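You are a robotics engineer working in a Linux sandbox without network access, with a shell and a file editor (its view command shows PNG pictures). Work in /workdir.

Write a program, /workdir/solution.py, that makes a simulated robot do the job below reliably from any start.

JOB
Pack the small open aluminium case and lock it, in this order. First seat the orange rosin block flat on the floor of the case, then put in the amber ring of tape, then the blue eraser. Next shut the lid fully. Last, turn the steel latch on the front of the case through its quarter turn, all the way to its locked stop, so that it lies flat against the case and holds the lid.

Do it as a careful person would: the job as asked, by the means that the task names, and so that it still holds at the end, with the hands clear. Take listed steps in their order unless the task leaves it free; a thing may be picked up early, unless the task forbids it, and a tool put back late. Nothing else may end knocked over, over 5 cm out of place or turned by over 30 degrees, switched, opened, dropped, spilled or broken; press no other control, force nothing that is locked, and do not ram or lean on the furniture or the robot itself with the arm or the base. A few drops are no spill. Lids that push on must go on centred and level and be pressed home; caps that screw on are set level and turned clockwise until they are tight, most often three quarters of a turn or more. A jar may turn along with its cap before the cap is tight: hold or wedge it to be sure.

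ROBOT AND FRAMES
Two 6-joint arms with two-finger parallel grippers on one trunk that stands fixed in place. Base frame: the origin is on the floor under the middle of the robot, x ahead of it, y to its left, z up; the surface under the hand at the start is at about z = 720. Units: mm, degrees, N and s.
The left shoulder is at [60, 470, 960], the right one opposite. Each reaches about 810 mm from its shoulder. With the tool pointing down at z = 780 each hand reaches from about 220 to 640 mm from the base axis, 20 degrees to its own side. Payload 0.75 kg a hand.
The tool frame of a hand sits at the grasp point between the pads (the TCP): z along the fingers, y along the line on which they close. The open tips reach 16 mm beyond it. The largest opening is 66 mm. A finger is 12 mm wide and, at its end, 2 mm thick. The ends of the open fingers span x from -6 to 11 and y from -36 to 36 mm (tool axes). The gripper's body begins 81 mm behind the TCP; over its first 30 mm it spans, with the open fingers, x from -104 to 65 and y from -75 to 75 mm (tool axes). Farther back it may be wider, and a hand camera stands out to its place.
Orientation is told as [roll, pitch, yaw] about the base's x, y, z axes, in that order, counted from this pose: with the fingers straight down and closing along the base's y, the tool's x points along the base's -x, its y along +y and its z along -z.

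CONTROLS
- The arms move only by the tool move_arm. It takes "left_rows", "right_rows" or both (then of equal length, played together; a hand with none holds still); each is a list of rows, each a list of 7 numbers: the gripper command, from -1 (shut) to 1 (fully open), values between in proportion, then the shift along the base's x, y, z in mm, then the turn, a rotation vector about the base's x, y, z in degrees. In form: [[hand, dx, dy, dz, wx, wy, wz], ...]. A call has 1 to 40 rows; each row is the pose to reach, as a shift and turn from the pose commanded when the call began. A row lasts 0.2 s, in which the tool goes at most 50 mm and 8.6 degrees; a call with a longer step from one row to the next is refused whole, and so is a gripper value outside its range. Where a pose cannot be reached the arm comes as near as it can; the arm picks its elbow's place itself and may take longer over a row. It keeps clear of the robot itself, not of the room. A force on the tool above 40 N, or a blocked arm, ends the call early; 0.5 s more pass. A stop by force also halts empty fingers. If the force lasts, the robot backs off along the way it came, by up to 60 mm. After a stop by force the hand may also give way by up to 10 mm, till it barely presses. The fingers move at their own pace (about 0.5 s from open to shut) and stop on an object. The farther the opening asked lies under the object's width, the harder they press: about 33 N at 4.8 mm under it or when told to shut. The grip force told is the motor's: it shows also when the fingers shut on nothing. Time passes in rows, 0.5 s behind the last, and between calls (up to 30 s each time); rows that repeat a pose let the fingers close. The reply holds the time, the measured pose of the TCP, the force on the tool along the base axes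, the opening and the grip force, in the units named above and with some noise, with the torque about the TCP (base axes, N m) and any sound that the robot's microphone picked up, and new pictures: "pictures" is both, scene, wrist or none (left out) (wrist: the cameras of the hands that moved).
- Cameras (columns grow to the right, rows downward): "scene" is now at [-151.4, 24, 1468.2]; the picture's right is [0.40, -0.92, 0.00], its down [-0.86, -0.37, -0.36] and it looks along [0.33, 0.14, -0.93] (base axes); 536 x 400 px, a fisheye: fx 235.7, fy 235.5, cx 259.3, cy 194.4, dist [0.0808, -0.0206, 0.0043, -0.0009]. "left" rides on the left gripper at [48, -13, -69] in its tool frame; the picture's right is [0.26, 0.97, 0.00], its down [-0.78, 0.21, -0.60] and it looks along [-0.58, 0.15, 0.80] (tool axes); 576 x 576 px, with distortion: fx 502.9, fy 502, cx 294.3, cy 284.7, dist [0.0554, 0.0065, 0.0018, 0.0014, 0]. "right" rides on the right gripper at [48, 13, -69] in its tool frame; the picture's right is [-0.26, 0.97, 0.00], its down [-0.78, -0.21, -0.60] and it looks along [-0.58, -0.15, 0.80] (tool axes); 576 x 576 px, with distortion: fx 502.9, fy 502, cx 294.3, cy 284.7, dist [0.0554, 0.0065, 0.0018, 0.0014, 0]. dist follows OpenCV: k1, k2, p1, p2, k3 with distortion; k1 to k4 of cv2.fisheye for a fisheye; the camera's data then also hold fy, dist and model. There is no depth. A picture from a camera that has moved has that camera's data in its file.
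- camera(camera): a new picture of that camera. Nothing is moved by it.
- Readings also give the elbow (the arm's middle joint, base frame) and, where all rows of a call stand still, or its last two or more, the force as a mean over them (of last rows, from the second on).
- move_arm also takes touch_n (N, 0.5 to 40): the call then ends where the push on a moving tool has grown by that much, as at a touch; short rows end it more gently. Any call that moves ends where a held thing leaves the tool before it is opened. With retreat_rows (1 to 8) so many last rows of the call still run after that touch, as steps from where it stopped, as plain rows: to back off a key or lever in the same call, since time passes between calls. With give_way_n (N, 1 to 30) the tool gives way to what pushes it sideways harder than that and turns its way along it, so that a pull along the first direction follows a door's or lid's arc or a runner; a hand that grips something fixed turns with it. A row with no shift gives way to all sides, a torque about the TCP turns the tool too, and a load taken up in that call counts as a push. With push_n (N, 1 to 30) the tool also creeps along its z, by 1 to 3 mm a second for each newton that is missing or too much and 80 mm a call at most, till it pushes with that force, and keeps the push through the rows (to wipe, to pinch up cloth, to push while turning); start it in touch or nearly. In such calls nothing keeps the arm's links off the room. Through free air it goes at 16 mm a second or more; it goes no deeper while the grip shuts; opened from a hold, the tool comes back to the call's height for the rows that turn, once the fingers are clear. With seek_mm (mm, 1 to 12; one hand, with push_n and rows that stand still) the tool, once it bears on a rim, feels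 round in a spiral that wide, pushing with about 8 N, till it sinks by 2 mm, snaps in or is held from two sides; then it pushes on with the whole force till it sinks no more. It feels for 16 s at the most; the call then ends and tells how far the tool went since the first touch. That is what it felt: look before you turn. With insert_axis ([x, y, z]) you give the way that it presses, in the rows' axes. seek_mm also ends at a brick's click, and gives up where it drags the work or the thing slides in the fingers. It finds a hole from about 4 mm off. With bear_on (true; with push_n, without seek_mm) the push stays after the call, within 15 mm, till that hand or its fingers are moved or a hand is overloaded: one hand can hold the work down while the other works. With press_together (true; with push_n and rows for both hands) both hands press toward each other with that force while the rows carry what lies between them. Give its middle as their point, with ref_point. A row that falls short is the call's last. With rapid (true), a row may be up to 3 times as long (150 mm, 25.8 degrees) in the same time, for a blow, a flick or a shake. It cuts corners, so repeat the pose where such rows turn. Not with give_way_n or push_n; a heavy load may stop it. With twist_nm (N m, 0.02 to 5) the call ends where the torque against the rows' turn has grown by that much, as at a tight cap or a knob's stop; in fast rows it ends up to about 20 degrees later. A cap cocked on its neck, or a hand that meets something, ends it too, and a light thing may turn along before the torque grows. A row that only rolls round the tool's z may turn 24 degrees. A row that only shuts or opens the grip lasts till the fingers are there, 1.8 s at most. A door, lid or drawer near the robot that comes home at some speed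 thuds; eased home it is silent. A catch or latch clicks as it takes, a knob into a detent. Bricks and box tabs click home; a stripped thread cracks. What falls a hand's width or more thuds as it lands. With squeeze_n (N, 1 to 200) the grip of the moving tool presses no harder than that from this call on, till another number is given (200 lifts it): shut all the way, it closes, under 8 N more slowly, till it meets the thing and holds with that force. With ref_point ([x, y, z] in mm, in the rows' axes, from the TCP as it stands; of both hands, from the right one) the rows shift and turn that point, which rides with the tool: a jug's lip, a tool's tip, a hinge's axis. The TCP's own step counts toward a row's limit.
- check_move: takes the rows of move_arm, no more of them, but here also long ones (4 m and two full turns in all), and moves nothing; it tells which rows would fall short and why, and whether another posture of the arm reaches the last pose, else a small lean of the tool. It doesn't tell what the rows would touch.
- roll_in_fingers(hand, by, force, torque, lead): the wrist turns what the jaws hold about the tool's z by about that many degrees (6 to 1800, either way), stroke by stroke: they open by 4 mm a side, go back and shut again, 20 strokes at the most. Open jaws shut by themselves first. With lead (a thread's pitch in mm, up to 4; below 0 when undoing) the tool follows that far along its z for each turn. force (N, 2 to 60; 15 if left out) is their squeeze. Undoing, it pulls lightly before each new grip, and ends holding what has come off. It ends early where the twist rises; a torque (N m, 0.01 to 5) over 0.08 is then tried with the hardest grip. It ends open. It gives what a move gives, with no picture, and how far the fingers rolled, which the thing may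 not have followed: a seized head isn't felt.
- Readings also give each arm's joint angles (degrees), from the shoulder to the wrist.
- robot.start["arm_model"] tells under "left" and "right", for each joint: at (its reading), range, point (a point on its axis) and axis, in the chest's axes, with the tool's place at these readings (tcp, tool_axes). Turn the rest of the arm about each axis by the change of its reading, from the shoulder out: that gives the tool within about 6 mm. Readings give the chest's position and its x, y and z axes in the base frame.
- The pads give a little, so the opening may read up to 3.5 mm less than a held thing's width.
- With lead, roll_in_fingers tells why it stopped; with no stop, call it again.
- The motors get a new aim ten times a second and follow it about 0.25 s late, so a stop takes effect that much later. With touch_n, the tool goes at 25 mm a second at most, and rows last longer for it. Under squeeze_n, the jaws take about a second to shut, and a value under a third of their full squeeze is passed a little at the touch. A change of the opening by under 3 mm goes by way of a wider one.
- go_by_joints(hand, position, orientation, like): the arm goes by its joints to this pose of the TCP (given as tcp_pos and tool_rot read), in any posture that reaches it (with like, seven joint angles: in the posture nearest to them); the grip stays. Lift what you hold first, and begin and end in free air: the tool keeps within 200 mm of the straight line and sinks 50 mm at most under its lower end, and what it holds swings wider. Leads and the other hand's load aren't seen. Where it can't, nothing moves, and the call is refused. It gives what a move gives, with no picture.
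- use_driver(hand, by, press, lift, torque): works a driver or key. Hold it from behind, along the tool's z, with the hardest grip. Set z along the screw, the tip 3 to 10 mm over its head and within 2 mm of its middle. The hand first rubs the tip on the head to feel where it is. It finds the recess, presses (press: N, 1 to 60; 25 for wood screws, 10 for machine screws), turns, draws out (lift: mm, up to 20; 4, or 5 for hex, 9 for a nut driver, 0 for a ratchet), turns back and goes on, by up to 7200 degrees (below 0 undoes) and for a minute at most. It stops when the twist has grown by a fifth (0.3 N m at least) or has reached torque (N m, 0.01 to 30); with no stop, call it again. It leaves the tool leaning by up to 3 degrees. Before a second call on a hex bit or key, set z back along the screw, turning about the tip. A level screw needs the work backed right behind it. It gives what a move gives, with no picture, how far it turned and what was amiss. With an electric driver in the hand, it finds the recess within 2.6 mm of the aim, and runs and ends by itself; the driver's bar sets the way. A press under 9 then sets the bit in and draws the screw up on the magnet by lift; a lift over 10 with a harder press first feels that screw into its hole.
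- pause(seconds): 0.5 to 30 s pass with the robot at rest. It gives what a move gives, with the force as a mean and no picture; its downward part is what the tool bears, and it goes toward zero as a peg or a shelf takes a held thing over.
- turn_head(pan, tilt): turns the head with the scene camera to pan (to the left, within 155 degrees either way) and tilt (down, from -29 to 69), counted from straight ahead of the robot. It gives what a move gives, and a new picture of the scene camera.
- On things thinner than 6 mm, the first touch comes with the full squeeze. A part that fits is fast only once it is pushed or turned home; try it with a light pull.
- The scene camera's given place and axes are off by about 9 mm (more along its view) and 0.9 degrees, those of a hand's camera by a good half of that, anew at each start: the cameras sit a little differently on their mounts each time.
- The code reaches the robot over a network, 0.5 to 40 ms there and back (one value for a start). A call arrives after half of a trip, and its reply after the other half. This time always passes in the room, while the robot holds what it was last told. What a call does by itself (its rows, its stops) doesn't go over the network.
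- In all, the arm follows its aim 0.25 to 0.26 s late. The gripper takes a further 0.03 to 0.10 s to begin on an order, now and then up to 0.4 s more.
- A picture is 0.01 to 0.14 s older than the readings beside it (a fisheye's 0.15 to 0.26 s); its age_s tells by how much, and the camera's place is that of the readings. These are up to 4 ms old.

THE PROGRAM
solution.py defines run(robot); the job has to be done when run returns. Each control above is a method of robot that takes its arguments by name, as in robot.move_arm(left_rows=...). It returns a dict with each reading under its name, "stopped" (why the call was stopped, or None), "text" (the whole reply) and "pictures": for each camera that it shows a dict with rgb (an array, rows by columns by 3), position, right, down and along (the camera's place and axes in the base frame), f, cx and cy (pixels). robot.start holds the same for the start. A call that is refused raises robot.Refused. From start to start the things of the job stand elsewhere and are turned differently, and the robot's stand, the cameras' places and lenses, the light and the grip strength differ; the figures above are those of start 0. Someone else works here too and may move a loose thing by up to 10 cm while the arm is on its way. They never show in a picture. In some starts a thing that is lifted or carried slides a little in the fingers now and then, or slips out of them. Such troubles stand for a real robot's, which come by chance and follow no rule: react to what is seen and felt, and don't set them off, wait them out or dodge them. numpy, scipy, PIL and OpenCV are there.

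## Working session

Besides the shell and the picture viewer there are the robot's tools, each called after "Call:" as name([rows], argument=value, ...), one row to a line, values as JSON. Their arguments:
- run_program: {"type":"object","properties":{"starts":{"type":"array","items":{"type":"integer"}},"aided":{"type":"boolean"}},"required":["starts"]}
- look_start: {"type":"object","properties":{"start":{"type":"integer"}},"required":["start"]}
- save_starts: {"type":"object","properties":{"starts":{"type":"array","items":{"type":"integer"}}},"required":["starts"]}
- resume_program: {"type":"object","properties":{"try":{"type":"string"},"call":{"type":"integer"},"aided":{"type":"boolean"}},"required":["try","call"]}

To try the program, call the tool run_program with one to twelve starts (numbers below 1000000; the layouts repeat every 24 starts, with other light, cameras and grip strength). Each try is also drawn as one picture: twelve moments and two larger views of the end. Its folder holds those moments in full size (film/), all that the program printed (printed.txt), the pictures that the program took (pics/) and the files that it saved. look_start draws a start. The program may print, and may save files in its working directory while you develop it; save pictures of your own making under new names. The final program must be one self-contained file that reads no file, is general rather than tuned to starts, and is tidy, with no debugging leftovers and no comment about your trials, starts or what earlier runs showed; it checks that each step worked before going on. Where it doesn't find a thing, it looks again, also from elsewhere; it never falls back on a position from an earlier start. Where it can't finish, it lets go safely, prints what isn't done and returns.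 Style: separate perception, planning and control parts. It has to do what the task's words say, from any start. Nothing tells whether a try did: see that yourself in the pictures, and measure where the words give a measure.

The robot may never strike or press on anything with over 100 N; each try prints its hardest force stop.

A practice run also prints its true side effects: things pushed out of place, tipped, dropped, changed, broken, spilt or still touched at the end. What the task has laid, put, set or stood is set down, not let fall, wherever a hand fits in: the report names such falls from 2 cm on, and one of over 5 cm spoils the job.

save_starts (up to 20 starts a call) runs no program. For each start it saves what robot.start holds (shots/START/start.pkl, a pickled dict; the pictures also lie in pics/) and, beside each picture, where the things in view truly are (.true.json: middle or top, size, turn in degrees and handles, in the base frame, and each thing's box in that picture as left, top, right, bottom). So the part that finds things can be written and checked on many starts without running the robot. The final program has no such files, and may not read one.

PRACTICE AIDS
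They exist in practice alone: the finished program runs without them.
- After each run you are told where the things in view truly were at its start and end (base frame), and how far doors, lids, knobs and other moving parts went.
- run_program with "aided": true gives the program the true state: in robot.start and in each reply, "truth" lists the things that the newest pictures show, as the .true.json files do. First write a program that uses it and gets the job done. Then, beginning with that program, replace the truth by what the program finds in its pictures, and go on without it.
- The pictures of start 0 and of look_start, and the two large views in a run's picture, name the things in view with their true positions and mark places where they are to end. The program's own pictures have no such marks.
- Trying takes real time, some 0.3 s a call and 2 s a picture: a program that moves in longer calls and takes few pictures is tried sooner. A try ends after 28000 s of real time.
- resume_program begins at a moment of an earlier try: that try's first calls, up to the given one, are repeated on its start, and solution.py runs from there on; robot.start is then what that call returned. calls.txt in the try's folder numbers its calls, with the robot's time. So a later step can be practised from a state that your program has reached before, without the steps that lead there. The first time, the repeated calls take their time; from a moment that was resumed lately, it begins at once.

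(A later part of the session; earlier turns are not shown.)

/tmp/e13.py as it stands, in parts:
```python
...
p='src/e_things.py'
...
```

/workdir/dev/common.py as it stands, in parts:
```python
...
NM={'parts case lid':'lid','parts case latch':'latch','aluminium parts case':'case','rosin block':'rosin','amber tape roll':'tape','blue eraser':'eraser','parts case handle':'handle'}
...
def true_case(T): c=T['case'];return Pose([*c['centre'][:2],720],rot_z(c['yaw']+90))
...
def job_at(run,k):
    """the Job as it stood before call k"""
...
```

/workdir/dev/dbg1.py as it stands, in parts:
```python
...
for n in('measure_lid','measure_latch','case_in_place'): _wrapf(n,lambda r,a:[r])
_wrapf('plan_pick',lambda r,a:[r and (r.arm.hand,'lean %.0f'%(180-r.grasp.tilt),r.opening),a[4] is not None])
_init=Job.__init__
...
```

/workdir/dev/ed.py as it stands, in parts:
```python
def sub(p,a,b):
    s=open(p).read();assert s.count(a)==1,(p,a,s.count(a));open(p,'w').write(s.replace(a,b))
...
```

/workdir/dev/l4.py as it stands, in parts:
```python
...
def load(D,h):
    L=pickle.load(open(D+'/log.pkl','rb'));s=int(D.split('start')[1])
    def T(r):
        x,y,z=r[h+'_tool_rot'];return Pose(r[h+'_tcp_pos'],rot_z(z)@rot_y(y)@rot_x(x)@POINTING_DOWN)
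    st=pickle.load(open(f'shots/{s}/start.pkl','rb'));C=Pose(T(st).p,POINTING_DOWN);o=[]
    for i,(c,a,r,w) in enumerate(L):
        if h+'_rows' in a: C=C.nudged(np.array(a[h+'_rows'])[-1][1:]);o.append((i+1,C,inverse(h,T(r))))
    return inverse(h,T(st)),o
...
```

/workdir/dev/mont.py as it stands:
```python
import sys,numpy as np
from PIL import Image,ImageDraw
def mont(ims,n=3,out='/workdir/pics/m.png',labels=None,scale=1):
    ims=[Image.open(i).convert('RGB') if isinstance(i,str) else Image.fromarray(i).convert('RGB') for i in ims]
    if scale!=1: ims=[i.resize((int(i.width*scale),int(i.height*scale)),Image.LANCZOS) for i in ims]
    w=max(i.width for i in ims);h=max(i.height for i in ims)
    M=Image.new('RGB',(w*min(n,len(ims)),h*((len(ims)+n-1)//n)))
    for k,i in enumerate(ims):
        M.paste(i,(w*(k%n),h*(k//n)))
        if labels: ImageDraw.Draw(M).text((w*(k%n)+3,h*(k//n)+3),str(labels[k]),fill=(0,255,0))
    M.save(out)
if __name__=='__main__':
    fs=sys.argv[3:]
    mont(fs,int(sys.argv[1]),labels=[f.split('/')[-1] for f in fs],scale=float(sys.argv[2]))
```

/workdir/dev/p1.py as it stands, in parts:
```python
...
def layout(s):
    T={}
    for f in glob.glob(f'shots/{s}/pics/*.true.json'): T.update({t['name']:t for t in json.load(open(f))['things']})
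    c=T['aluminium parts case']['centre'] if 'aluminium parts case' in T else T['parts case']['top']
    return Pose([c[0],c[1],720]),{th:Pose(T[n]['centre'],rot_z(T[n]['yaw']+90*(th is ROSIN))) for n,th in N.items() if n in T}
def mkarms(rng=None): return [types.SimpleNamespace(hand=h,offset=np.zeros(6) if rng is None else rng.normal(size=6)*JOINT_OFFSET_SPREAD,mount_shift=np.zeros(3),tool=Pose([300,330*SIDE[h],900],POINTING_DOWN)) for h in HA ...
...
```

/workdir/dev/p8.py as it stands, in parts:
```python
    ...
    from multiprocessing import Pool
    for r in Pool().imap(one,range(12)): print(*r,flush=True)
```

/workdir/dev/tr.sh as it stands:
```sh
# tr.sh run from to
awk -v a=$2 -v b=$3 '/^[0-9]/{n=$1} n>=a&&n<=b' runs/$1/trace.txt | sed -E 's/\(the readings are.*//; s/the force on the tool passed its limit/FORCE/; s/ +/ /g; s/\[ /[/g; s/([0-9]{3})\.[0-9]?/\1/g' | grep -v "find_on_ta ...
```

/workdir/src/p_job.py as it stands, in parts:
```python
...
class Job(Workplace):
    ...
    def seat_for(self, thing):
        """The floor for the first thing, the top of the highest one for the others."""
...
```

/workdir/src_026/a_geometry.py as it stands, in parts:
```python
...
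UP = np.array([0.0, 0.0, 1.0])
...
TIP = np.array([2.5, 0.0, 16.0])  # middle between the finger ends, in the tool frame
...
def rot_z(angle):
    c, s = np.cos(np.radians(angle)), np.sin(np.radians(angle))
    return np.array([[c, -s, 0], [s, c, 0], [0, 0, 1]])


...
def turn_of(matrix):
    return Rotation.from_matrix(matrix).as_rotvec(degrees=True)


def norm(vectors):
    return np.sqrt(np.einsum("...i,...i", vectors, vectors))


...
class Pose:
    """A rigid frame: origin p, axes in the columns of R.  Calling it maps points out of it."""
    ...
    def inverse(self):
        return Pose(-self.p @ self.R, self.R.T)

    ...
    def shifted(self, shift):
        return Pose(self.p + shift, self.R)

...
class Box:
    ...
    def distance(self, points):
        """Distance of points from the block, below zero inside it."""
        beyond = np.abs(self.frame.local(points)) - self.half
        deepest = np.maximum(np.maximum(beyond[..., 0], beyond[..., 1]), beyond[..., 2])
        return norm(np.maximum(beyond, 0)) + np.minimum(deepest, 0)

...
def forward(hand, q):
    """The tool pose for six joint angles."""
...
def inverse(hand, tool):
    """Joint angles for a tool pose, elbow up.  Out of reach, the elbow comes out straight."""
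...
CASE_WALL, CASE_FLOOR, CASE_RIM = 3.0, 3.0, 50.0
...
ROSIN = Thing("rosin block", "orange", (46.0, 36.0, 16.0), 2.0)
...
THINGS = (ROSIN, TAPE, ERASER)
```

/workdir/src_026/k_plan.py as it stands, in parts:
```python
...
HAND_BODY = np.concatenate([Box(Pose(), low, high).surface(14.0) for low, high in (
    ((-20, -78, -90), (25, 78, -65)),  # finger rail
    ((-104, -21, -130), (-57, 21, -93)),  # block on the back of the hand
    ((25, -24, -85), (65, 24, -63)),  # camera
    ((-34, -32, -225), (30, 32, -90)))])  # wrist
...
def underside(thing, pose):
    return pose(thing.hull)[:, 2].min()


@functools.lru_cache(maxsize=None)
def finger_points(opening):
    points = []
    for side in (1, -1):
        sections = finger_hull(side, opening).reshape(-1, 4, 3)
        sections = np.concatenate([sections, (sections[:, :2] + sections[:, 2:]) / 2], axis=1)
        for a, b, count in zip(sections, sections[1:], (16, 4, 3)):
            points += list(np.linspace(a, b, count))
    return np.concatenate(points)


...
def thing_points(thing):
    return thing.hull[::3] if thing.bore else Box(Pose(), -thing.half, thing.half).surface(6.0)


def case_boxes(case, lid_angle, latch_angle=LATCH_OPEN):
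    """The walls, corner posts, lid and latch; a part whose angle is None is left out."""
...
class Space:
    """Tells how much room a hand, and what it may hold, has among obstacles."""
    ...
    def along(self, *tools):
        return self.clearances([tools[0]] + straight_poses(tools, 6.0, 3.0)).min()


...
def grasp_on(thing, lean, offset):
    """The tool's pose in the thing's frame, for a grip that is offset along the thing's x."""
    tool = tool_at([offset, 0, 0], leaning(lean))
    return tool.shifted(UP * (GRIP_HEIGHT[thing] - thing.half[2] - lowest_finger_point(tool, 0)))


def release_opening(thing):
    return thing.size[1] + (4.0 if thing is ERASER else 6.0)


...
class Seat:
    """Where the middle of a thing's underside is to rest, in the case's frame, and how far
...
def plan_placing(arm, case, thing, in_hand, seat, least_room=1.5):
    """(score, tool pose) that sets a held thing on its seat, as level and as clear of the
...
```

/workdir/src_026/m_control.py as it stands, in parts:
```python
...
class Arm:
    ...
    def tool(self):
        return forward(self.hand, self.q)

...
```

```bash
cd /workdir && bash dev/tr.sh 028_start1001 72 86; cat > dev/q1.py <<'E'
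from common import *
N={t.name:t for t in THINGS}
for run in sorted(sum((glob.glob(f'runs/{a}*') for a in sys.argv[1:]),[])):
    try: L=pickle.load(open(run+'/log.pkl','rb'))
    except FileNotFoundError: continue
    err=None
    for i,(c,a,r,st) in enumerate(L):
        if not st['load'] or 'set_in_case' not in st['where']: continue
        h=next(iter(st['load']));n,p,R=st['load'][h];th=N[n];ih=Pose(p,R)
        if th is not ROSIN: continue
        q=inverse(h,Pose(r[h+'_tcp_pos'],forward(h,np.delete(r[h+'_joint angles'],2)).R));tool=forward(h,q+st['off'][h]);case=Pose(*st['case'])
        if c=='camera':
            T={NM[t['name']]:t for t in r['truth'] if t['name'] in NM}
            if 'rosin' in T: err=np.array(T['rosin']['centre'])-(tool@ih).p
            if 'case' in T: tc=true_case(T)
        if 'lower' in st['where'] and 'lower' not in L[i+1][3]['where'] and err is not None:
            tt=tool.shifted(err);B=case_boxes(tc,100,None)
            d=lambda pts:min((round(float(b.distance(tt(pts)).min()),1),k) for k,b in enumerate(B))
            print(run[5:],i+1,h[0],'case %d'%case.p[0],'err',err.round(1),'under %.1f'%(underside(th,tool@ih)-723),'true %.1f'%(underside(th,tt@ih)-723),'fing',d(finger_points(35)),'body',d(HAND_BODY),'thing',d(ih(thing_points(th))),'q',q[1:3].round(1),'t%.0f'%(tool@ih).tilt)
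E
python3 dev/q1.py 028 026 020 019
```

```text
72 PIC r rosin=334,-207,759 y111 t0;
 find_held 0.97 [0.7 -0.2 -1.2] [-0.4 -0.3 -0.1]
74 200s r set_in_case/bring_over_seat/travel/go to [529 10.6 801] miss [-0.3 -0.4 -0.7] w 34.9 q42 F9
75 203s r set_in_case/bring_over_seat to [529 10.6 795] miss [-0.8 -0.2 -0.7] w 34.9 q43 F9
76 PIC r rosin=522,9,794 y-76 t13;
 find_held 0.91 [1.3 0.2 -2.3] [-0.4 -0.3 0.1]
 case_in_place True
77 205s r set_in_case/lower to [529 10.6 773] miss [-1.9 -1.7 -3.2] w 34.9 q44 F7
78 207s r set_in_case/lower to [529 10.6 759] miss [-2.4 -2.8 -4.7] w 34.9 q44 F26
79 209s r set_in_case/lower to [529 10.6 746] miss [1.1 -0.7 0.6] w 34.9 q43 F8
80 211s r set_in_case/lower to [529 10.6 732] miss [2.5 0.2 6. ] w 34.9 q43 F9
82 215s r let_go to [530 10. 785 ] miss [-0.7 -0.6 -1.4] w 42.0 q43 F11
84 221s r locate/view_case/travel/go to [436 -50.6 853] miss [-0.2 -0.5 -1. ] w 65.6 q66 F24
85 PIC r rosin=524,11,731 y-76 t0;
 fit_case 0.89
 find_in_case 0.74 [525 12.8 730]
 plan_pick ('right', 'lean 32', np.float64(58.3)) True
86 230s r close_in/travel/go to [317 -50.3 770] miss [1.3 1.5 1. ] w 65.6 q86 F8
019_start31 45 l case 466 err [ 3.9 -2.9  0.3] under -0.6 true -0.3 fing (5.8, 6) body (13.2, 8) thing (4.1, 0) q [60.7 52. ] t7
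019_start33 52 r case 420 err [-1.1  2.1 -0.2] under 0.5 true 0.3 fing (6.1, 5) body (8.9, 8) thing (3.2, 0) q [62.7 48.3] t9
019_start35 48 r case 426 err [-7.   5.6  0.5] under -0.6 true -0.1 fing (5.5, 6) body (8.0, 8) thing (4.2, 0) q [49.9 74.1] t4
019_start36 42 r case 420 err [0.7 3.  1. ] under -1.1 true -0.1 fing (7.8, 7) body (9.1, 8) thing (5.9, 0) q [57.1 58.7] t6
019_start38 49 r case 471 err [-1.7  0.5  0.6] under -0.1 true 0.4 fing (5.7, 7) body (10.4, 8) thing (7.3, 0) q [56.5 59.8] t5
019_start39 46 r case 470 err [-0.8  1.8  0.1] under -1.2 true -1.1 fing (5.6, 7) body (13.0, 8) thing (5.2, 0) q [62.3 49.4] t7
020_start40 46 r case 422 err [-3.   2.  -1.1] under 0.8 true -0.4 fing (5.4, 6) body (12.4, 8) thing (4.2, 0) q [55.7 62.8] t7
020_start42 51 r case 425 err [-4.8 -3.9  0.2] under 0.2 true 0.3 fing (3.8, 7) body (11.4, 8) thing (3.3, 0) q [62.9 48.2] t8
020_start43 49 r case 468 err [ 1.2 -1.5  0.7] under -1.0 true -0.3 fing (4.8, 7) body (12.7, 8) thing (5.1, 0) q [62.5 49.2] t7
020_start44 55 r case 474 err [-4.2 -0.9 -0.2] under 0.2 true 0.0 fing (6.0, 7) body (13.8, 8) thing (4.5, 0) q [63.3 47.4] t7
020_start45 54 r case 414 err [ 6.9  1.7 -0.3] under 0.8 true 0.5 fing (7.2, 1) body (9.9, 8) thing (4.4, 0) q [49.2 75.6] t6
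020_start48 47 r case 472 err [-2.7  0.1  0.7] under -0.7 true -0.0 fing (3.8, 6) body (11.6, 8) thing (7.2, 0) q [63.8 45.9] t6
020_start49 52 r case 471 err [-5.9 -2.6 -3.3] under 0.9 true -2.5 fing (-0.7, 4) body (12.6, 8) thing (2.6, 4) q [60.9 52.3] t11
020_start50 86 r case 422 err [-2.9 -1.8 -2.7] under 3.8 true 1.1 fing (6.6, 5) body (10.3, 8) thing (4.1, 0) q [63.7 46. ] t10
020_start51 44 r case 474 err [-4.4  1.8  0. ] under -0.4 true -0.3 fing (4.7, 7) body (8.7, 8) thing (8.7, 0) q [57.9 58.1] t5
020_start52 49 r case 473 err [-2.5  0.9  1.1] under -0.7 true 0.4 fing (6.3, 7) body (9.0, 8) thing (6.0, 0) q [57.4 57.9] t5
026_start64 56 r case 421 err [-1.1  1.  -2. ] under 1.1 true -0.9 fing (4.1, 4) body (6.8, 8) thing (8.8, 0) q [57.7 57.2] t5
026_start65 95 r case 519 err [ 1.4 -0.4 -1.8] under 2.4 true 0.6 fing (4.5, 7) body (13.0, 8) thing (2.1, 0) q [68.1 37.7] t9
026_start66 48 r case 430 err [-10.9   0.   -0.4] under 0.8 true 0.4 fing (4.9, 7) body (12.2, 8) thing (6.9, 0) q [63.8 46.3] t10
026_start67 73 r case 471 err [-1.3 -0.8  0.8] under -0.0 true 0.8 fing (7.3, 7) body (10.9, 8) thing (4.0, 0) q [61.3 50.7] t13
026_start68 46 r case 476 err [-7.6 -0.9 -0.8] under 0.7 true -0.1 fing (3.7, 7) body (11.8, 8) thing (5.3, 0) q [63.7 46.8] t7
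026_start69 51 r case 416 err [ 2.9  3.1 -4.5] under 4.8 true 0.2 fing (6.3, 6) body (10.5, 8) thing (4.7, 0) q [50.4 72.6] t4
026_start70 47 r case 414 err [ 5.5  3.3 -3.2] under 1.9 true -1.3 fing (3.2, 7) body (10.7, 8) thing (6.7, 0) q [61.1 52.3] t10
026_start71 47 l case 420 err [ 0.  -1.6 -0.8] under 0.4 true -0.4 fing (2.4, 4) body (6.4, 8) thing (4.1, 0) q [49.1 75.7] t1
026_start76 53 r case 474 err [-3.6 -0.8  1.2] under -2.7 true -1.5 fing (4.5, 4) body (6.6, 8) thing (6.5, 0) q [57.1 59.3] t5
026_start80 46 l case 426 err [-6.2  2.3 -0.3] under 0.2 true -0.1 fing (3.6, 4) body (8.2, 8) thing (8.7, 0) q [58.4 56.7] t5
028_start1001 48 r case 520 err [-0.7  0.4 -0.1] under 7.5 true 7.4 fing (-1.3, 4) body (21.7, 4) thing (0.3, 0) q [63.2 50.8] t13
028_start1001 80 r case 521 err [-2.5 -0.5  0.1] under 0.8 true 0.8 fing (4.4, 7) body (20.4, 8) thing (3.0, 0) q [66.1 42.7] t13
```

```bash
cd /workdir && cat > dev/q2.py <<'E'
from common import *
job,L=job_at('028_start1001',45);arm=job.arms[1];th,ih=arm.load
print('case',job.case.p,job.case.yaw,'ih',ih.p,turn_of(ih.R))
sc,goal=plan_placing(arm,job.case,th,ih,job.seat_for(th),.5)
def rep(t,case):
    B=case_boxes(case,100,None);d=lambda pts:min((round(float(b.distance(t(pts)).min()),1),k) for k,b in enumerate(B))
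    P=case.inverse()@t@ih
    print(t(TIP),'lean %.0f'%(180-t.tilt),'fing',d(finger_points(35)),d(finger_points(42)),'thing',d(ih(thing_points(th))),P.p,turn_of(P.R))
print(sc)
for z in (0,2,4,6,8,12,16,20,30): rep(goal.shifted(z*UP),job.case)
for k in (46,47,48,49):
    j,_=job_at('028_start1001',k);rep(j.arms[1].tool,job.case)
E
python3 dev/q2.py
```

```text
case [520.57  -0.   720.  ] 0.0773984935105627 ih [ 1.42  0.   15.1 ] [  -0. -154.   -0.]
-3.9373398627391456
[527.1    7.76 734.37] lean 33 fing (0.9, 4) (0.9, 4) thing (4.4, 0) [ 7.    7.5  15.67] [10.99 -4.98 -0.48]
[527.1    7.76 736.37] lean 33 fing (0.9, 4) (0.9, 4) thing (4.4, 0) [ 7.    7.5  17.67] [10.99 -4.98 -0.48]
[527.1    7.76 738.37] lean 33 fing (0.9, 4) (0.9, 4) thing (4.4, 0) [ 7.    7.5  19.67] [10.99 -4.98 -0.48]
[527.1    7.76 740.37] lean 33 fing (0.9, 4) (0.9, 4) thing (4.4, 0) [ 7.    7.5  21.67] [10.99 -4.98 -0.48]
[527.1    7.76 742.37] lean 33 fing (0.9, 4) (0.9, 4) thing (4.4, 0) [ 7.    7.5  23.67] [10.99 -4.98 -0.48]
[527.1    7.76 746.37] lean 33 fing (1.2, 4) (0.9, 4) thing (4.4, 0) [ 7.    7.5  27.67] [10.99 -4.98 -0.48]
[527.1    7.76 750.37] lean 33 fing (4.9, 4) (3.9, 7) thing (4.4, 0) [ 7.    7.5  31.67] [10.99 -4.98 -0.48]
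[527.1    7.76 754.37] lean 33 fing (8.8, 4) (6.6, 7) thing (4.4, 0) [ 7.    7.5  35.67] [10.99 -4.98 -0.48]
[527.1    7.76 764.37] lean 33 fing (16.8, 7) (14.3, 7) thing (4.4, 0) [ 7.    7.5  45.67] [10.99 -4.98 -0.48]
[525.74   3.86 765.03] lean 32 fing (15.5, 7) (13.2, 7) thing (5.7, 0) [ 5.65  3.62 46.33] [10.31 -4.33 -0.85]
[525.13   5.57 753.63] lean 32 fing (7.8, 7) (4.9, 7) thing (6.4, 0) [ 5.03  5.32 34.94] [10.65 -4.82 -0.5 ]
[524.82   5.79 743.89] lean 33 fing (-1.4, 4) (-1.4, 4) thing (6.7, 0) [ 4.72  5.54 25.2 ] [10.75 -4.97 -0.41]
[530.88   9.32 742.33] lean 34 fing (-1.2, 4) (-1.1, 4) thing (0.2, 0) [10.76  9.06 23.64] [11.28 -6.18  0.47]
```

```bash
cd /workdir && python3 - <<'E'
exec(open('dev/ed.py').read())
sub('src/k_plan.py','''def finger_points(opening):
    points = []''','''def finger_points(opening):
    """Points along the fingers, so close together that no wall fits between them."""
    points = []''')
sub('src/k_plan.py','''        for a, b, count in zip(sections, sections[1:], (16, 4, 3)):
            points += list(np.linspace(a, b, count))''','''        for a, b in zip(sections, sections[1:]):
            points += list(np.linspace(a, b, 2 + int(norm(b - a).max() / CASE_WALL)))''')
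E
python3 dev/q2.py | head -5; sed -i "s/range(12)/range(24)/" dev/p8.py; time python3 dev/p8.py
```

```text
case [520.57  -0.   720.  ] 0.0773984935105627 ih [ 1.42  0.   15.1 ] [  -0. -154.   -0.]
-7.035736879933931
[523.35  10.   733.72] lean 22 fing (1.8, 7) (1.4, 5) thing (4.1, 0) [ 3.5  10.   14.93] [ 7.35  5.94 14.32]
[523.35  10.   735.72] lean 22 fing (3.1, 7) (2.7, 5) thing (4.1, 0) [ 3.5  10.   16.93] [ 7.35  5.94 14.32]
[523.35  10.   737.72] lean 22 fing (4.8, 7) (4.1, 5) thing (4.1, 0) [ 3.5  10.   18.93] [ 7.35  5.94 14.32]
0 ['l 8/8 s-6 t11 r3.3 6s', 'r 8/8 s1 t4 r4.5 2s', 'r 8/8 s5 t0 r6.4 2s']
1 ['r 8/8 s-7 t9 r2.1 6s', 'r 8/8 s3 t4 r5.1 1s', 'l 8/8 s5 t0 r6.4 2s']
2 ['r 8/8 s-5 t6 r2.2 6s', 'l 8/8 s2 t4 r5.7 1s', 'l 8/8 s5 t0 r6.4 3s']
3 ['l 7/8 s-8 t13 r1.6 5s', 'l 8/8 s2 t4 r5.1 1s', 'l 8/8 s5 t0 r6.4 2s']
4 ['l 8/8 s-7 t6 r2.2 6s', 'r 8/8 s0 t5 r3.5 2s', 'r 8/8 s5 t0 r6.4 3s']
5 ['l 8/8 s-5 t9 r2.0 6s', 'l 8/8 s3 t4 r5.4 1s', 'r 8/8 s5 t0 r6.4 2s']
6 ['r 8/8 s-6 t6 r2.2 7s', 'r 8/8 s3 t4 r5.4 1s', 'r 8/8 s5 t0 r6.4 2s']
7 ['l 6/8 s-6 t9 r2.0 6s', 'l 8/8 s1 t4 r4.8 2s', 'l 8/8 s5 t0 r6.4 2s']
8 ['l 8/8 s-6 t13 r2.8 6s', 'r 8/8 s-2 t5 r2.9 2s', 'l 8/8 s5 t0 r6.4 2s']
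9 ['r 8/8 s-7 t13 r1.9 6s', 'l 8/8 s4 t4 r5.4 1s', 'r 8/8 s5 t0 r6.4 3s']
10 ['r 8/8 s-7 t11 r3.3 6s', 'l 8/8 s2 t4 r5.1 1s', 'l 8/8 s5 t0 r6.4 2s']
11 ['r 8/8 s-7 t9 r2.0 6s', 'l 8/8 s1 t4 r4.7 2s', 'l 8/8 s4 t0 r6.4 2s']
12 ['r 8/8 s-6 t13 r2.8 6s', 'r 8/8 s3 t4 r5.2 1s', 'l 8/8 s5 t0 r6.4 2s']
13 ['NONE', 'r 8/8 s2 t4 r5.6 1s', 'r 8/8 s5 t0 r6.4 2s']
14 ['l 8/8 s-4 t6 r2.2 6s', 'l 8/8 s1 t0 r4.8 2s', 'l 8/8 s5 t0 r6.4 2s']
15 ['r 8/8 s-5 t6 r2.2 6s', 'r 8/8 s3 t4 r5.1 1s', 'r 8/8 s5 t0 r6.4 2s']
16 ['r 8/8 s-6 t13 r2.8 5s', 'r 8/8 s-1 t4 r2.7 2s', 'r 8/8 s5 t0 r6.4 2s']
17 ['l 8/8 s-4 t6 r2.2 6s', 'l 8/8 s3 t4 r5.4 1s', 'l 8/8 s5 t0 r6.4 3s']
18 ['r 8/8 s-7 t6 r2.2 7s', 'r 8/8 s1 t4 r5.1 2s', 'r 8/8 s4 t0 r6.4 2s']
19 ['l 8/8 s-7 t9 r2.0 6s', 'l 8/8 s1 t4 r5.7 2s', 'l 8/8 s5 t0 r6.4 2s']
20 ['l 8/8 s-11 t13 r3.0 6s', 'l 8/8 s2 t4 r5.4 1s', 'r 8/8 s5 t0 r6.4 3s']
21 ['r 8/8 s-9 t15 r1.6 1s', 'l 8/8 s1 t5 r5.0 2s', 'l 8/8 s5 t0 r6.4 2s']
22 ['r 8/8 s-6 t6 r2.2 6s', 'l 8/8 s0 t5 r5.0 2s', 'r 8/8 s5 t0 r6.4 2s']
23 ['r 8/8 s-7 t9 r2.0 6s', 'r 8/8 s0 t4 r5.0 1s', 'r 8/8 s4 t0 r6.4 1s']
real	3m13.741s
user	5m20.956s
sys	0m58.471s
```

```bash
cd /workdir && cat > dev/q3.py <<'E'
from p1 import *
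import collections
print(collections.Counter(tuple(layout(s)[0].p[:2].round()) for s in range(24)))
def one(seed):
    rng=np.random.default_rng(seed);arms=mkarms(rng);case=Pose([520+rng.normal()*1.5,rng.normal()*1.5,720],rot_z(rng.normal()*.7));o=[];th=ROSIN
    for arm in arms:
        o.append('\n  %s off %s'%(arm.hand[0],arm.offset[1:3].round(1)))
        for play in ((7,10),(7,14),(9,16)):
            seat=Seat(UP*3,play);best=None
            for lean,off in itertools.product((20,15,26,32,9),(0,6,-6)):
                ih=grasp_on(th,lean,off).inverse();r=plan_placing(arm,case,th,ih,seat)
                if r and (best is None or r[0]>best[0]): best=(*r,ih,lean,off)
            if best is None: o.append('NONE');continue
            sc,T,ih,lean,off=best;E=case.inverse()@T@ih
            o.append('| s%.0f l%d o%d t%.0f y%.0f r%.1f %s'%(sc,lean,off,E.tilt,E.yaw,Space(case_boxes(case,100,None),release_opening(th),(th,ih)).along(T),E.p[:2].round()))
    return seed,*o
if __name__=='__main__':
    from multiprocessing import Pool
    for r in Pool().imap(one,(13,20,21,3,2)): print(*r,flush=True)
E
time python3 dev/q3.py
```

```text
Counter({(np.float64(470.0), np.float64(0.0)): 7, (np.float64(420.0), np.float64(50.0)): 5, (np.float64(470.0), np.float64(-50.0)): 5, (np.float64(420.0), np.float64(0.0)): 3, (np.float64(420.0), np.float64(-50.0)): 3, (np.float64(520.0), np.float64(0.0)): 1})
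13 
  l off [-3.1  1.2] NONE | s-4 l20 o6 t12 y-14 r2.1 [  3. -14.] | s-4 l32 o6 t9 y-22 r1.6 [  4. -16.] 
  r off [ 0.  -0.7] | s-5 l20 o6 t6 y14 r2.2 [3. 7.] | s-4 l20 o6 t12 y14 r2.1 [ 3. 14.] | s-3 l26 o6 t8 y22 r2.1 [ 4. 16.]
20 
  l off [1.2 1.8] | s-7 l20 o6 t6 y-14 r2.2 [ 3. -8.] | s-5 l20 o6 t12 y-14 r2.1 [  3. -14.] | s-4 l26 o6 t8 y-22 r2.1 [  4. -16.] 
  r off [-0.9 -1.3] | s-5 l26 o0 t9 y14 r2.0 [ 4. 10.] | s-3 l20 o6 t12 y14 r2.1 [ 4. 14.] | s-2 l26 o6 t8 y22 r2.1 [ 5. 16.]
21 
  l off [ 1.5 -2.3] | s-5 l20 o6 t6 y-14 r2.2 [ 4. -8.] | s-3 l20 o6 t12 y-14 r2.1 [  3. -14.] | s-2 l26 o6 t8 y-22 r2.1 [  5. -16.] 
  r off [-1.1 -0.3] | s-4 l20 o6 t6 y14 r2.2 [3. 7.] | s-3 l20 o6 t12 y14 r2.1 [ 3. 14.] | s-2 l26 o6 t8 y22 r2.1 [ 5. 16.]
3 
  l off [-2.6  0.5] | s-8 l32 o0 t13 y-15 r1.6 [ -0. -10.] | s-4 l20 o6 t12 y-14 r2.1 [  3. -14.] | s-4 l32 o6 t9 y-22 r1.6 [  4. -16.] 
  r off [-0.2 -1.1] | s-5 l20 o6 t6 y14 r2.2 [3. 8.] | s-4 l20 o6 t12 y14 r2.1 [ 3. 14.] | s-2 l26 o6 t8 y22 r2.1 [ 4. 16.]
2 
  l off [-0.5 -0.5] | s-7 l32 o0 t13 y-15 r2.8 [  3. -10.] | s-4 l20 o6 t12 y-14 r2.1 [  4. -14.] | s-3 l26 o6 t8 y-22 r2.1 [  5. -16.] 
  r off [0.8 0.4] | s-5 l20 o6 t6 y14 r2.2 [3. 8.] | s-4 l20 o6 t12 y14 r2.1 [ 3. 14.] | s-3 l26 o6 t8 y22 r2.1 [ 5. 16.]
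real	1m40.183s
user	2m19.290s
sys	0m26.835s
```

```bash
cd /workdir && cat > dev/last.py <<'E'
import sys,glob;sys.path.insert(0,'/workdir/dev')
from mont import mont
from PIL import Image
k=int(sys.argv[2]);ims=[];lab=[]
for r in sorted(glob.glob(f'runs/{sys.argv[1]}_*')):
    f=sorted(glob.glob(r+'/pics/*.png'))[-k];ims.append(__import__('numpy').array(Image.open(f).convert('RGB').crop((130,110,450,400))));lab.append(r[14:]+' '+f.split('/')[-1])
mont(ims,4,'/tmp/a.png',lab)
E
python3 dev/last.py 027 3; ls runs/027_start1001/pics/*.png | tail -3;  ls runs/027_start1002/pics/*.png | wc -l; grep -c camera runs/027_start100[12]/calls.txt; cat src/*.py dev/dbg1.py > solution.py
```

```text
runs/027_start1001/pics/336_left.png
runs/027_start1001/pics/348_left.png
runs/027_start1001/pics/359_left.png
33
runs/027_start1001/calls.txt:66
runs/027_start1002/calls.txt:30
```

View /tmp/a.png

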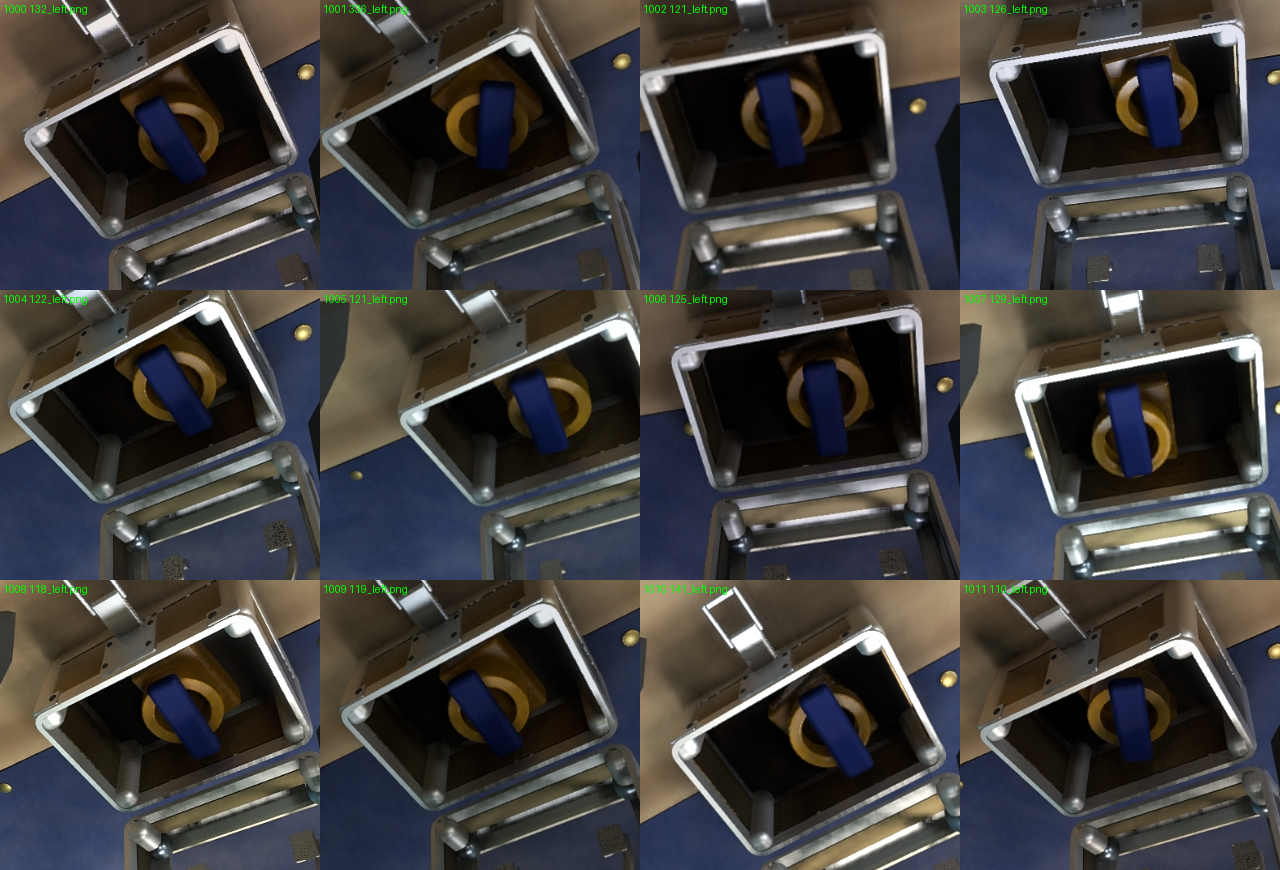

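Call:
run_program(starts=[1001,1025,1049,1073,1097], aided=true)

```text
start 1001: the program ran to its end; ended at 291 s after 121 calls; force stops 0; side effects: none; picture: runs/029_start1001/film.png
truly, at the start (base frame, mm): rosin block middle [416.0, -220.0, 728.0], turned -106.0 degrees; parts case top [520.0, 0.0, 723.0], turned -90.0 degrees; amber tape roll middle [289.0, -25.0, 726.0], turned -25.0 degrees; blue eraser middle [483.0, 234.0, 724.0], turned -131.0 degrees; parts case lid middle [587.0, 0.0, 805.0], turned to 100.0 degrees (shut 0.0, open 100.0); parts case latch middle [465.0, 0.0, 743.0], turned to 80.0 degrees (shut 0.0, open 80.0); aluminium parts case middle [520.0, 0.0, 745.0], turned -90.0 degrees; parts case handle middle [604.0, 0.0, 817.0], turned to 0.0 degrees (shut 0.0, open 178.0)
truly, at the end (base frame, mm): parts case lid middle [524.0, -4.0, 792.0], turned to -0.0 degrees (shut 0.0, open 100.0); parts case latch middle [482.0, -2.0, 756.0], turned to 0.1 degrees (shut 0.0, open 80.0); repair book cover middle [645.0, 338.0, 734.0], turned to -0.0 degrees (shut 0.0, open 180.0); navy curtain middle [624.0, -482.0, 1033.0], its own corners [[604.0, -649.0, 153.0], [633.0, -308.0, 154.0], [637.0, -305.0, 1910.0], [619.0, -650.0, 1910.0]], 2% lying open; repair book middle [645.0, 338.0, 727.0], turned 86.0 degrees; heating mat plug middle [540.0, 640.0, 753.0], turned 90.0 degrees; parts case handle middle [509.0, -3.0, 806.0], turned to -0.0 degrees (shut 0.0, open 178.0); glass screen guard middle [652.0, 171.0, 720.0], turned 142.0 degrees; aluminium parts case middle [524.0, -4.0, 745.0], turned -92.0 degrees
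truly, parts that move: parts case lid turns from 0 (shut) to 100 (open) degrees: 100 at the start, -0 to 100 on the way, -0 at the end; parts case latch turns from 0 (shut) to 80 (open) degrees: 80 at the start, 0.1 to 80 on the way, 0.1 at the end; parts case handle turns from 0 (shut) to 178 (open) degrees: 0 at the start, 0 to 0.1 on the way, -0 at the end; repair book cover turns from 0 (shut) to 180 (open) degrees: -0 at the start, -0 to -0 on the way, -0 at the end; nipper handle turns from 0 (shut) to 28 (open) degrees: -0 at the start, -0 to -0 on the way, -0 at the end; lamp lower arm turns from -15 (shut) to 35 (open) degrees: -0 at the start, -0 to -0 on the way, -0 at the end; lamp swivel turns from -70 (shut) to 70 (open) degrees: -0 at the start, -0 to -0 on the way, -0 at the end
The case is packed, shut and locked.

start 1025: the program ran to its end; ended at 288 s after 119 calls; force stops 0; side effects: none; picture: runs/029_start1025/film.png
truly, at the start (base frame, mm): rosin block middle [416.0, -220.0, 728.0], turned -106.0 degrees; parts case top [520.0, 0.0, 723.0], turned -90.0 degrees; amber tape roll middle [289.0, -25.0, 726.0], turned -25.0 degrees; blue eraser middle [483.0, 234.0, 724.0], turned -131.0 degrees; parts case lid middle [587.0, 0.0, 805.0], turned to 100.0 degrees (shut 0.0, open 100.0); parts case latch middle [465.0, 0.0, 743.0], turned to 80.0 degrees (shut 0.0, open 80.0); parts case handle middle [604.0, 0.0, 817.0], turned to 0.0 degrees (shut 0.0, open 178.0); aluminium parts case middle [520.0, 0.0, 745.0], turned -90.0 degrees; navy curtain middle [625.0, -482.0, 1033.0], its own corners [[605.0, -649.0, 153.0], [633.0, -308.0, 154.0], [637.0, -305.0, 1910.0], [619.0, -650.0, 1910.0]], 2% lying open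; alcohol bottle cap middle [769.0, -152.0, 822.0], turned 72.0 degrees; toothpick pot cap middle [759.0, -226.0, 784.0], turned 90.0 degrees; toothpick middle [750.0, -229.0, 753.0], turned 90.0 degrees; toothpick middle [754.0, -222.0, 753.0], turned 90.0 degrees; toothpick middle [755.0, -215.0, 753.0], turned 90.0 degrees
truly, at the end (base frame, mm): parts case lid middle [526.0, -7.0, 792.0], turned to -0.0 degrees (shut 0.0, open 100.0); parts case latch middle [483.0, -5.0, 756.0], turned to 0.1 degrees (shut 0.0, open 80.0); steel parts dish middle [590.0, 455.0, 728.0], turned 90.0 degrees; navy curtain middle [625.0, -482.0, 1033.0], its own corners [[605.0, -649.0, 153.0], [633.0, -308.0, 154.0], [637.0, -305.0, 1910.0], [619.0, -650.0, 1910.0]], 2% lying open; repair book cover middle [645.0, 338.0, 734.0], turned to -0.0 degrees (shut 0.0, open 180.0); repair book middle [645.0, 338.0, 727.0], turned 86.0 degrees; parts case handle middle [510.0, -6.0, 806.0], turned to -0.0 degrees (shut 0.0, open 178.0); heating mat plug middle [540.0, 640.0, 753.0], turned 90.0 degrees; glass screen guard middle [652.0, 171.0, 720.0], turned 142.0 degrees; desk lamp plug middle [670.0, 520.0, 753.0], turned 90.0 degrees; aluminium parts case middle [526.0, -7.0, 745.0], turned -93.0 degrees
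truly, parts that move: parts case lid turns from 0 (shut) to 100 (open) degrees: 100 at the start, -0 to 100 on the way, -0 at the end; parts case latch turns from 0 (shut) to 80 (open) degrees: 80 at the start, 0.1 to 80 on the way, 0.1 at the end; parts case handle turns from 0 (shut) to 178 (open) degrees: 0 at the start, 0 to 0.1 on the way, -0 at the end; repair book cover turns from 0 (shut) to 180 (open) degrees: -0 at the start, -0 to -0 on the way, -0 at the end; nipper handle turns from 0 (shut) to 28 (open) degrees: -0 at the start, -0 to -0 on the way, -0 at the end; lamp lower arm turns from -15 (shut) to 35 (open) degrees: -0 at the start, -0 to -0 on the way, -0 at the end; lamp swivel turns from -70 (shut) to 70 (open) degrees: -0 at the start, -0 to -0 on the way, -0 at the end
The case is packed, shut and locked.

start 1049: the program ran to its end; ended at 290 s after 122 calls; force stops 0; side effects: none; picture: runs/029_start1049/film.png
truly, at the start (base frame, mm): rosin block middle [416.0, -220.0, 728.0], turned -106.0 degrees; parts case top [520.0, 0.0, 723.0], turned -90.0 degrees; amber tape roll middle [289.0, -25.0, 726.0], turned -25.0 degrees; blue eraser middle [483.0, 234.0, 724.0], turned -131.0 degrees; parts case lid middle [587.0, 0.0, 805.0], turned to 100.0 degrees (shut 0.0, open 100.0); parts case latch middle [465.0, 0.0, 743.0], turned to 80.0 degrees (shut 0.0, open 80.0); aluminium parts case middle [520.0, 0.0, 745.0], turned -90.0 degrees; parts case handle middle [604.0, 0.0, 817.0], turned to 0.0 degrees (shut 0.0, open 178.0); glass screen guard middle [652.0, 171.0, 720.0], turned 142.0 degrees
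truly, at the end (base frame, mm): parts case lid middle [524.0, -4.0, 792.0], turned to -0.0 degrees (shut 0.0, open 100.0); parts case latch middle [481.0, -3.0, 756.0], turned to 0.1 degrees (shut 0.0, open 80.0); navy curtain middle [624.0, -482.0, 1033.0], its own corners [[604.0, -649.0, 153.0], [633.0, -308.0, 154.0], [637.0, -305.0, 1910.0], [619.0, -650.0, 1910.0]], 2% lying open; repair book cover middle [645.0, 338.0, 734.0], turned to -0.0 degrees (shut 0.0, open 180.0); repair book middle [645.0, 338.0, 727.0], turned 86.0 degrees; heating mat plug middle [540.0, 640.0, 753.0], turned 90.0 degrees; parts case handle middle [508.0, -3.0, 806.0], turned to -0.0 degrees (shut 0.0, open 178.0); glass screen guard middle [652.0, 171.0, 720.0], turned 142.0 degrees; aluminium parts case middle [524.0, -4.0, 745.0], turned -91.0 degrees
truly, parts that move: parts case lid turns from 0 (shut) to 100 (open) degrees: 100 at the start, -0 to 100 on the way, -0 at the end; parts case latch turns from 0 (shut) to 80 (open) degrees: 80 at the start, 0.1 to 80 on the way, 0.1 at the end; parts case handle turns from 0 (shut) to 178 (open) degrees: 0 at the start, 0 to 0.1 on the way, -0 at the end; repair book cover turns from 0 (shut) to 180 (open) degrees: -0 at the start, -0 to -0 on the way, -0 at the end; nipper handle turns from 0 (shut) to 28 (open) degrees: -0 at the start, -0 to -0 on the way, -0 at the end; lamp lower arm turns from -15 (shut) to 35 (open) degrees: -0 at the start, -0 to -0 on the way, -0 at the end; lamp swivel turns from -70 (shut) to 70 (open) degrees: -0 at the start, -0 to -0 on the way, -0 at the end
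The case is packed, shut and locked.

start 1073: the program ran to its end; ended at 291 s after 121 calls; force stops 0; side effects: none; picture: runs/029_start1073/film.png
truly, at the start (base frame, mm): rosin block middle [416.0, -220.0, 728.0], turned -106.0 degrees; parts case top [520.0, 0.0, 723.0], turned -90.0 degrees; amber tape roll middle [289.0, -25.0, 726.0], turned -25.0 degrees; blue eraser middle [483.0, 234.0, 724.0], turned -131.0 degrees; parts case lid middle [587.0, 0.0, 805.0], turned to 100.0 degrees (shut 0.0, open 100.0); parts case latch middle [465.0, 0.0, 743.0], turned to 80.0 degrees (shut 0.0, open 80.0); parts case handle middle [604.0, 0.0, 817.0], turned to 0.0 degrees (shut 0.0, open 178.0); aluminium parts case middle [520.0, 0.0, 745.0], turned -90.0 degrees
truly, at the end (base frame, mm): parts case lid middle [521.0, -1.0, 792.0], turned to -0.0 degrees (shut 0.0, open 100.0); parts case latch middle [479.0, -1.0, 756.0], turned to 0.1 degrees (shut 0.0, open 80.0); steel parts dish middle [590.0, 455.0, 728.0], turned 90.0 degrees; navy curtain middle [624.0, -482.0, 1033.0], its own corners [[604.0, -649.0, 153.0], [633.0, -308.0, 154.0], [637.0, -305.0, 1910.0], [619.0, -650.0, 1910.0]], 2% lying open; repair book cover middle [645.0, 338.0, 734.0], turned to -0.0 degrees (shut 0.0, open 180.0); repair book middle [645.0, 338.0, 727.0], turned 86.0 degrees; heating mat plug middle [540.0, 640.0, 753.0], turned 90.0 degrees; parts case handle middle [506.0, -1.0, 806.0], turned to -0.0 degrees (shut 0.0, open 178.0); glass screen guard middle [652.0, 171.0, 720.0], turned 142.0 degrees; aluminium parts case middle [521.0, -1.0, 745.0], turned -90.0 degrees
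truly, parts that move: parts case lid turns from 0 (shut) to 100 (open) degrees: 100 at the start, -0 to 100 on the way, -0 at the end; parts case latch turns from 0 (shut) to 80 (open) degrees: 80 at the start, 0.1 to 80 on the way, 0.1 at the end; parts case handle turns from 0 (shut) to 178 (open) degrees: 0 at the start, 0 to 0.1 on the way, -0 at the end; repair book cover turns from 0 (shut) to 180 (open) degrees: -0 at the start, -0 to -0 on the way, -0 at the end; nipper handle turns from 0 (shut) to 28 (open) degrees: -0 at the start, -0 to -0 on the way, -0 at the end; lamp lower arm turns from -15 (shut) to 35 (open) degrees: -0 at the start, -0 to -0 on the way, -0 at the end; lamp swivel turns from -70 (shut) to 70 (open) degrees: -0 at the start, -0 to -0 on the way, -0 at the end
The case is packed, shut and locked.

start 1097: the program ran to its end; ended at 285 s after 121 calls; force stops 0; side effects: none; picture: runs/029_start1097/film.png
truly, at the start (base frame, mm): rosin block middle [416.0, -220.0, 728.0], turned -106.0 degrees; parts case top [520.0, 0.0, 723.0], turned -90.0 degrees; amber tape roll middle [289.0, -25.0, 726.0], turned -25.0 degrees; blue eraser middle [483.0, 234.0, 724.0], turned -131.0 degrees; parts case lid middle [587.0, 0.0, 805.0], turned to 100.0 degrees (shut 0.0, open 100.0); parts case latch middle [465.0, 0.0, 743.0], turned to 80.0 degrees (shut 0.0, open 80.0); aluminium parts case middle [520.0, 0.0, 745.0], turned -90.0 degrees; parts case handle middle [604.0, 0.0, 817.0], turned to 0.0 degrees (shut 0.0, open 178.0)
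truly, at the end (base frame, mm): parts case lid middle [527.0, -5.0, 792.0], turned to -0.0 degrees (shut 0.0, open 100.0); parts case latch middle [484.0, -4.0, 756.0], turned to 0.1 degrees (shut 0.0, open 80.0); steel parts dish middle [590.0, 455.0, 728.0], turned 90.0 degrees; repair book cover middle [645.0, 338.0, 734.0], turned to -0.0 degrees (shut 0.0, open 180.0); navy curtain middle [624.0, -482.0, 1033.0], its own corners [[604.0, -649.0, 153.0], [633.0, -308.0, 154.0], [637.0, -305.0, 1910.0], [619.0, -650.0, 1910.0]], 2% lying open; repair book middle [645.0, 338.0, 727.0], turned 86.0 degrees; heating mat plug middle [540.0, 640.0, 753.0], turned 90.0 degrees; parts case handle middle [511.0, -5.0, 806.0], turned to -0.0 degrees (shut 0.0, open 178.0); glass screen guard middle [652.0, 171.0, 720.0], turned 142.0 degrees; aluminium parts case middle [527.0, -5.0, 745.0], turned -92.0 degrees
truly, parts that move: parts case lid turns from 0 (shut) to 100 (open) degrees: 100 at the start, -0 to 100 on the way, -0 at the end; parts case latch turns from 0 (shut) to 80 (open) degrees: 80 at the start, 0.1 to 80 on the way, 0.1 at the end; parts case handle turns from 0 (shut) to 178 (open) degrees: 0 at the start, 0 to 0.1 on the way, -0 at the end; repair book cover turns from 0 (shut) to 180 (open) degrees: -0 at the start, -0 to -0 on the way, -0 at the end; nipper handle turns from 0 (shut) to 28 (open) degrees: -0 at the start, -0 to -0 on the way, -0 at the end; lamp lower arm turns from -15 (shut) to 35 (open) degrees: -0 at the start, -0 to -0 on the way, -0 at the end; lamp swivel turns from -70 (shut) to 70 (open) degrees: -0 at the start, -0 to -0 on the way, -0 at the end
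The case is packed, shut and locked.
```

```bash
cd /workdir && python3 dev/sm.py 029; python3 dev/q1.py 029
```

```text
029_1001 mnt 74 74 97 | case 80 cal 1.2 | held 0.85 0.8 2.7 1.3 | take 1.0 low 2.4 | in 89 83  91 | latch 79 -1 tc | rosin ('731', 't0') case 520,0,0 523,-4,-3 524,-4,-2
      Fmax [(34, 36, '44'), (26, 69, '11'), (25, 65, '18')] qmin (34, 36, '44')
      last seen | rosin 530,8,731 y-77 t0 | tape 531,9,745 y-93 t0 | eraser 526,14,755 y134 t0
029_1025 mnt 96 67 71 | case 81 cal 2.0 | held 0.83 1.7 3.0 3.6 | take 1.0 low 3.6 | in 63 90  85 | latch 79 -1 tc | rosin ('731', 't0') case 520,0,0 524,-7,-3 526,-7,-3
      Fmax [(30, 44, '48'), (28, 42, '43'), (27, 50, '72')] qmin (8, 38, '51')
      last seen | rosin 535,10,731 y-78 t0 | tape 534,10,745 y-105 t0 | eraser 531,14,755 y170 t0
029_1049 mnt 94 96 | case 84 cal 1.3 | held 0.8 5.0 4.4 6.3 | take 2.4 low 4.4 | in 67 80 87 | latch 78 -1 tc | rosin ('731', 't0') case 520,0,0 522,-3,-2 524,-4,-1
      Fmax [(25, 67, '51'), (25, 58, '72'), (24, 62, '9')] qmin (4, 41, '41')
      last seen | rosin 533,7,731 y-82 t0 | tape 533,8,745 y-141 t0 | eraser 529,11,755 y134 t0
029_1073 mnt 94 75 75 | case 84 cal 1.2 | held 0.84 1.5 2.9 1.3 | take 1.9 low 3.0 | in 71 82  87 | latch 79 -1 tc | rosin ('731', 't0') case 520,0,0 520,-1,-1 521,-1,0
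      Fmax [(25, 66, '75'), (25, 66, '19'), (24, 67, '54')] qmin (10, 36, '52')
      last seen | rosin 527,12,731 y-75 t0 | tape 526,9,745 y-90 t0 | eraser 528,11,755 y173 t0
029_1097 mnt 77 77 94 | case 83 cal 1.4 | held 0.83 2.3 2.5 2.6 | take 1.9 low 3.5 | in 89  79  87 | latch 79 -1 tc | rosin ('731', 't0') case 520,0,0 520,-1,0 525,-5,-3 527,-5,-2
      Fmax [(35, 39, '48'), (31, 39, '49'), (28, 37, '51')] qmin (28, 37, '51')
      last seen | rosin 530,6,731 y-77 t0 | tape 533,7,745 y-106 t0 | eraser 533,10,755 y164 t0
029_start1001 49 r case 520 err [-1.6 -0.2 -0.3] under 0.5 true 0.1 fing (1.7, 7) body (12.9, 8) thing (4.4, 0) q [68.2 38. ] t9
029_start1025 49 r case 520 err [-1.2  1.  -1.9] under 1.8 true -0.1 fing (3.3, 6) body (16.1, 8) thing (1.0, 0) q [67.7 39.9] t13
029_start1049 47 r case 520 err [-0.4 -0.1 -2.5] under 4.5 true 2.0 fing (6.1, 5) body (18.9, 8) thing (-0.1, 0) q [66.8 41. ] t14
029_start1073 50 r case 519 err [-0.2 -1.2 -0. ] under 0.4 true 0.3 fing (2.4, 7) body (13.4, 8) thing (3.3, 0) q [68.3 38.1] t9
029_start1097 49 r case 519 err [-0.7 -2.6 -0.2] under 0.3 true 0.1 fing (1.4, 7) body (13.5, 8) thing (4.7, 0) q [68.1 38.3] t9
```

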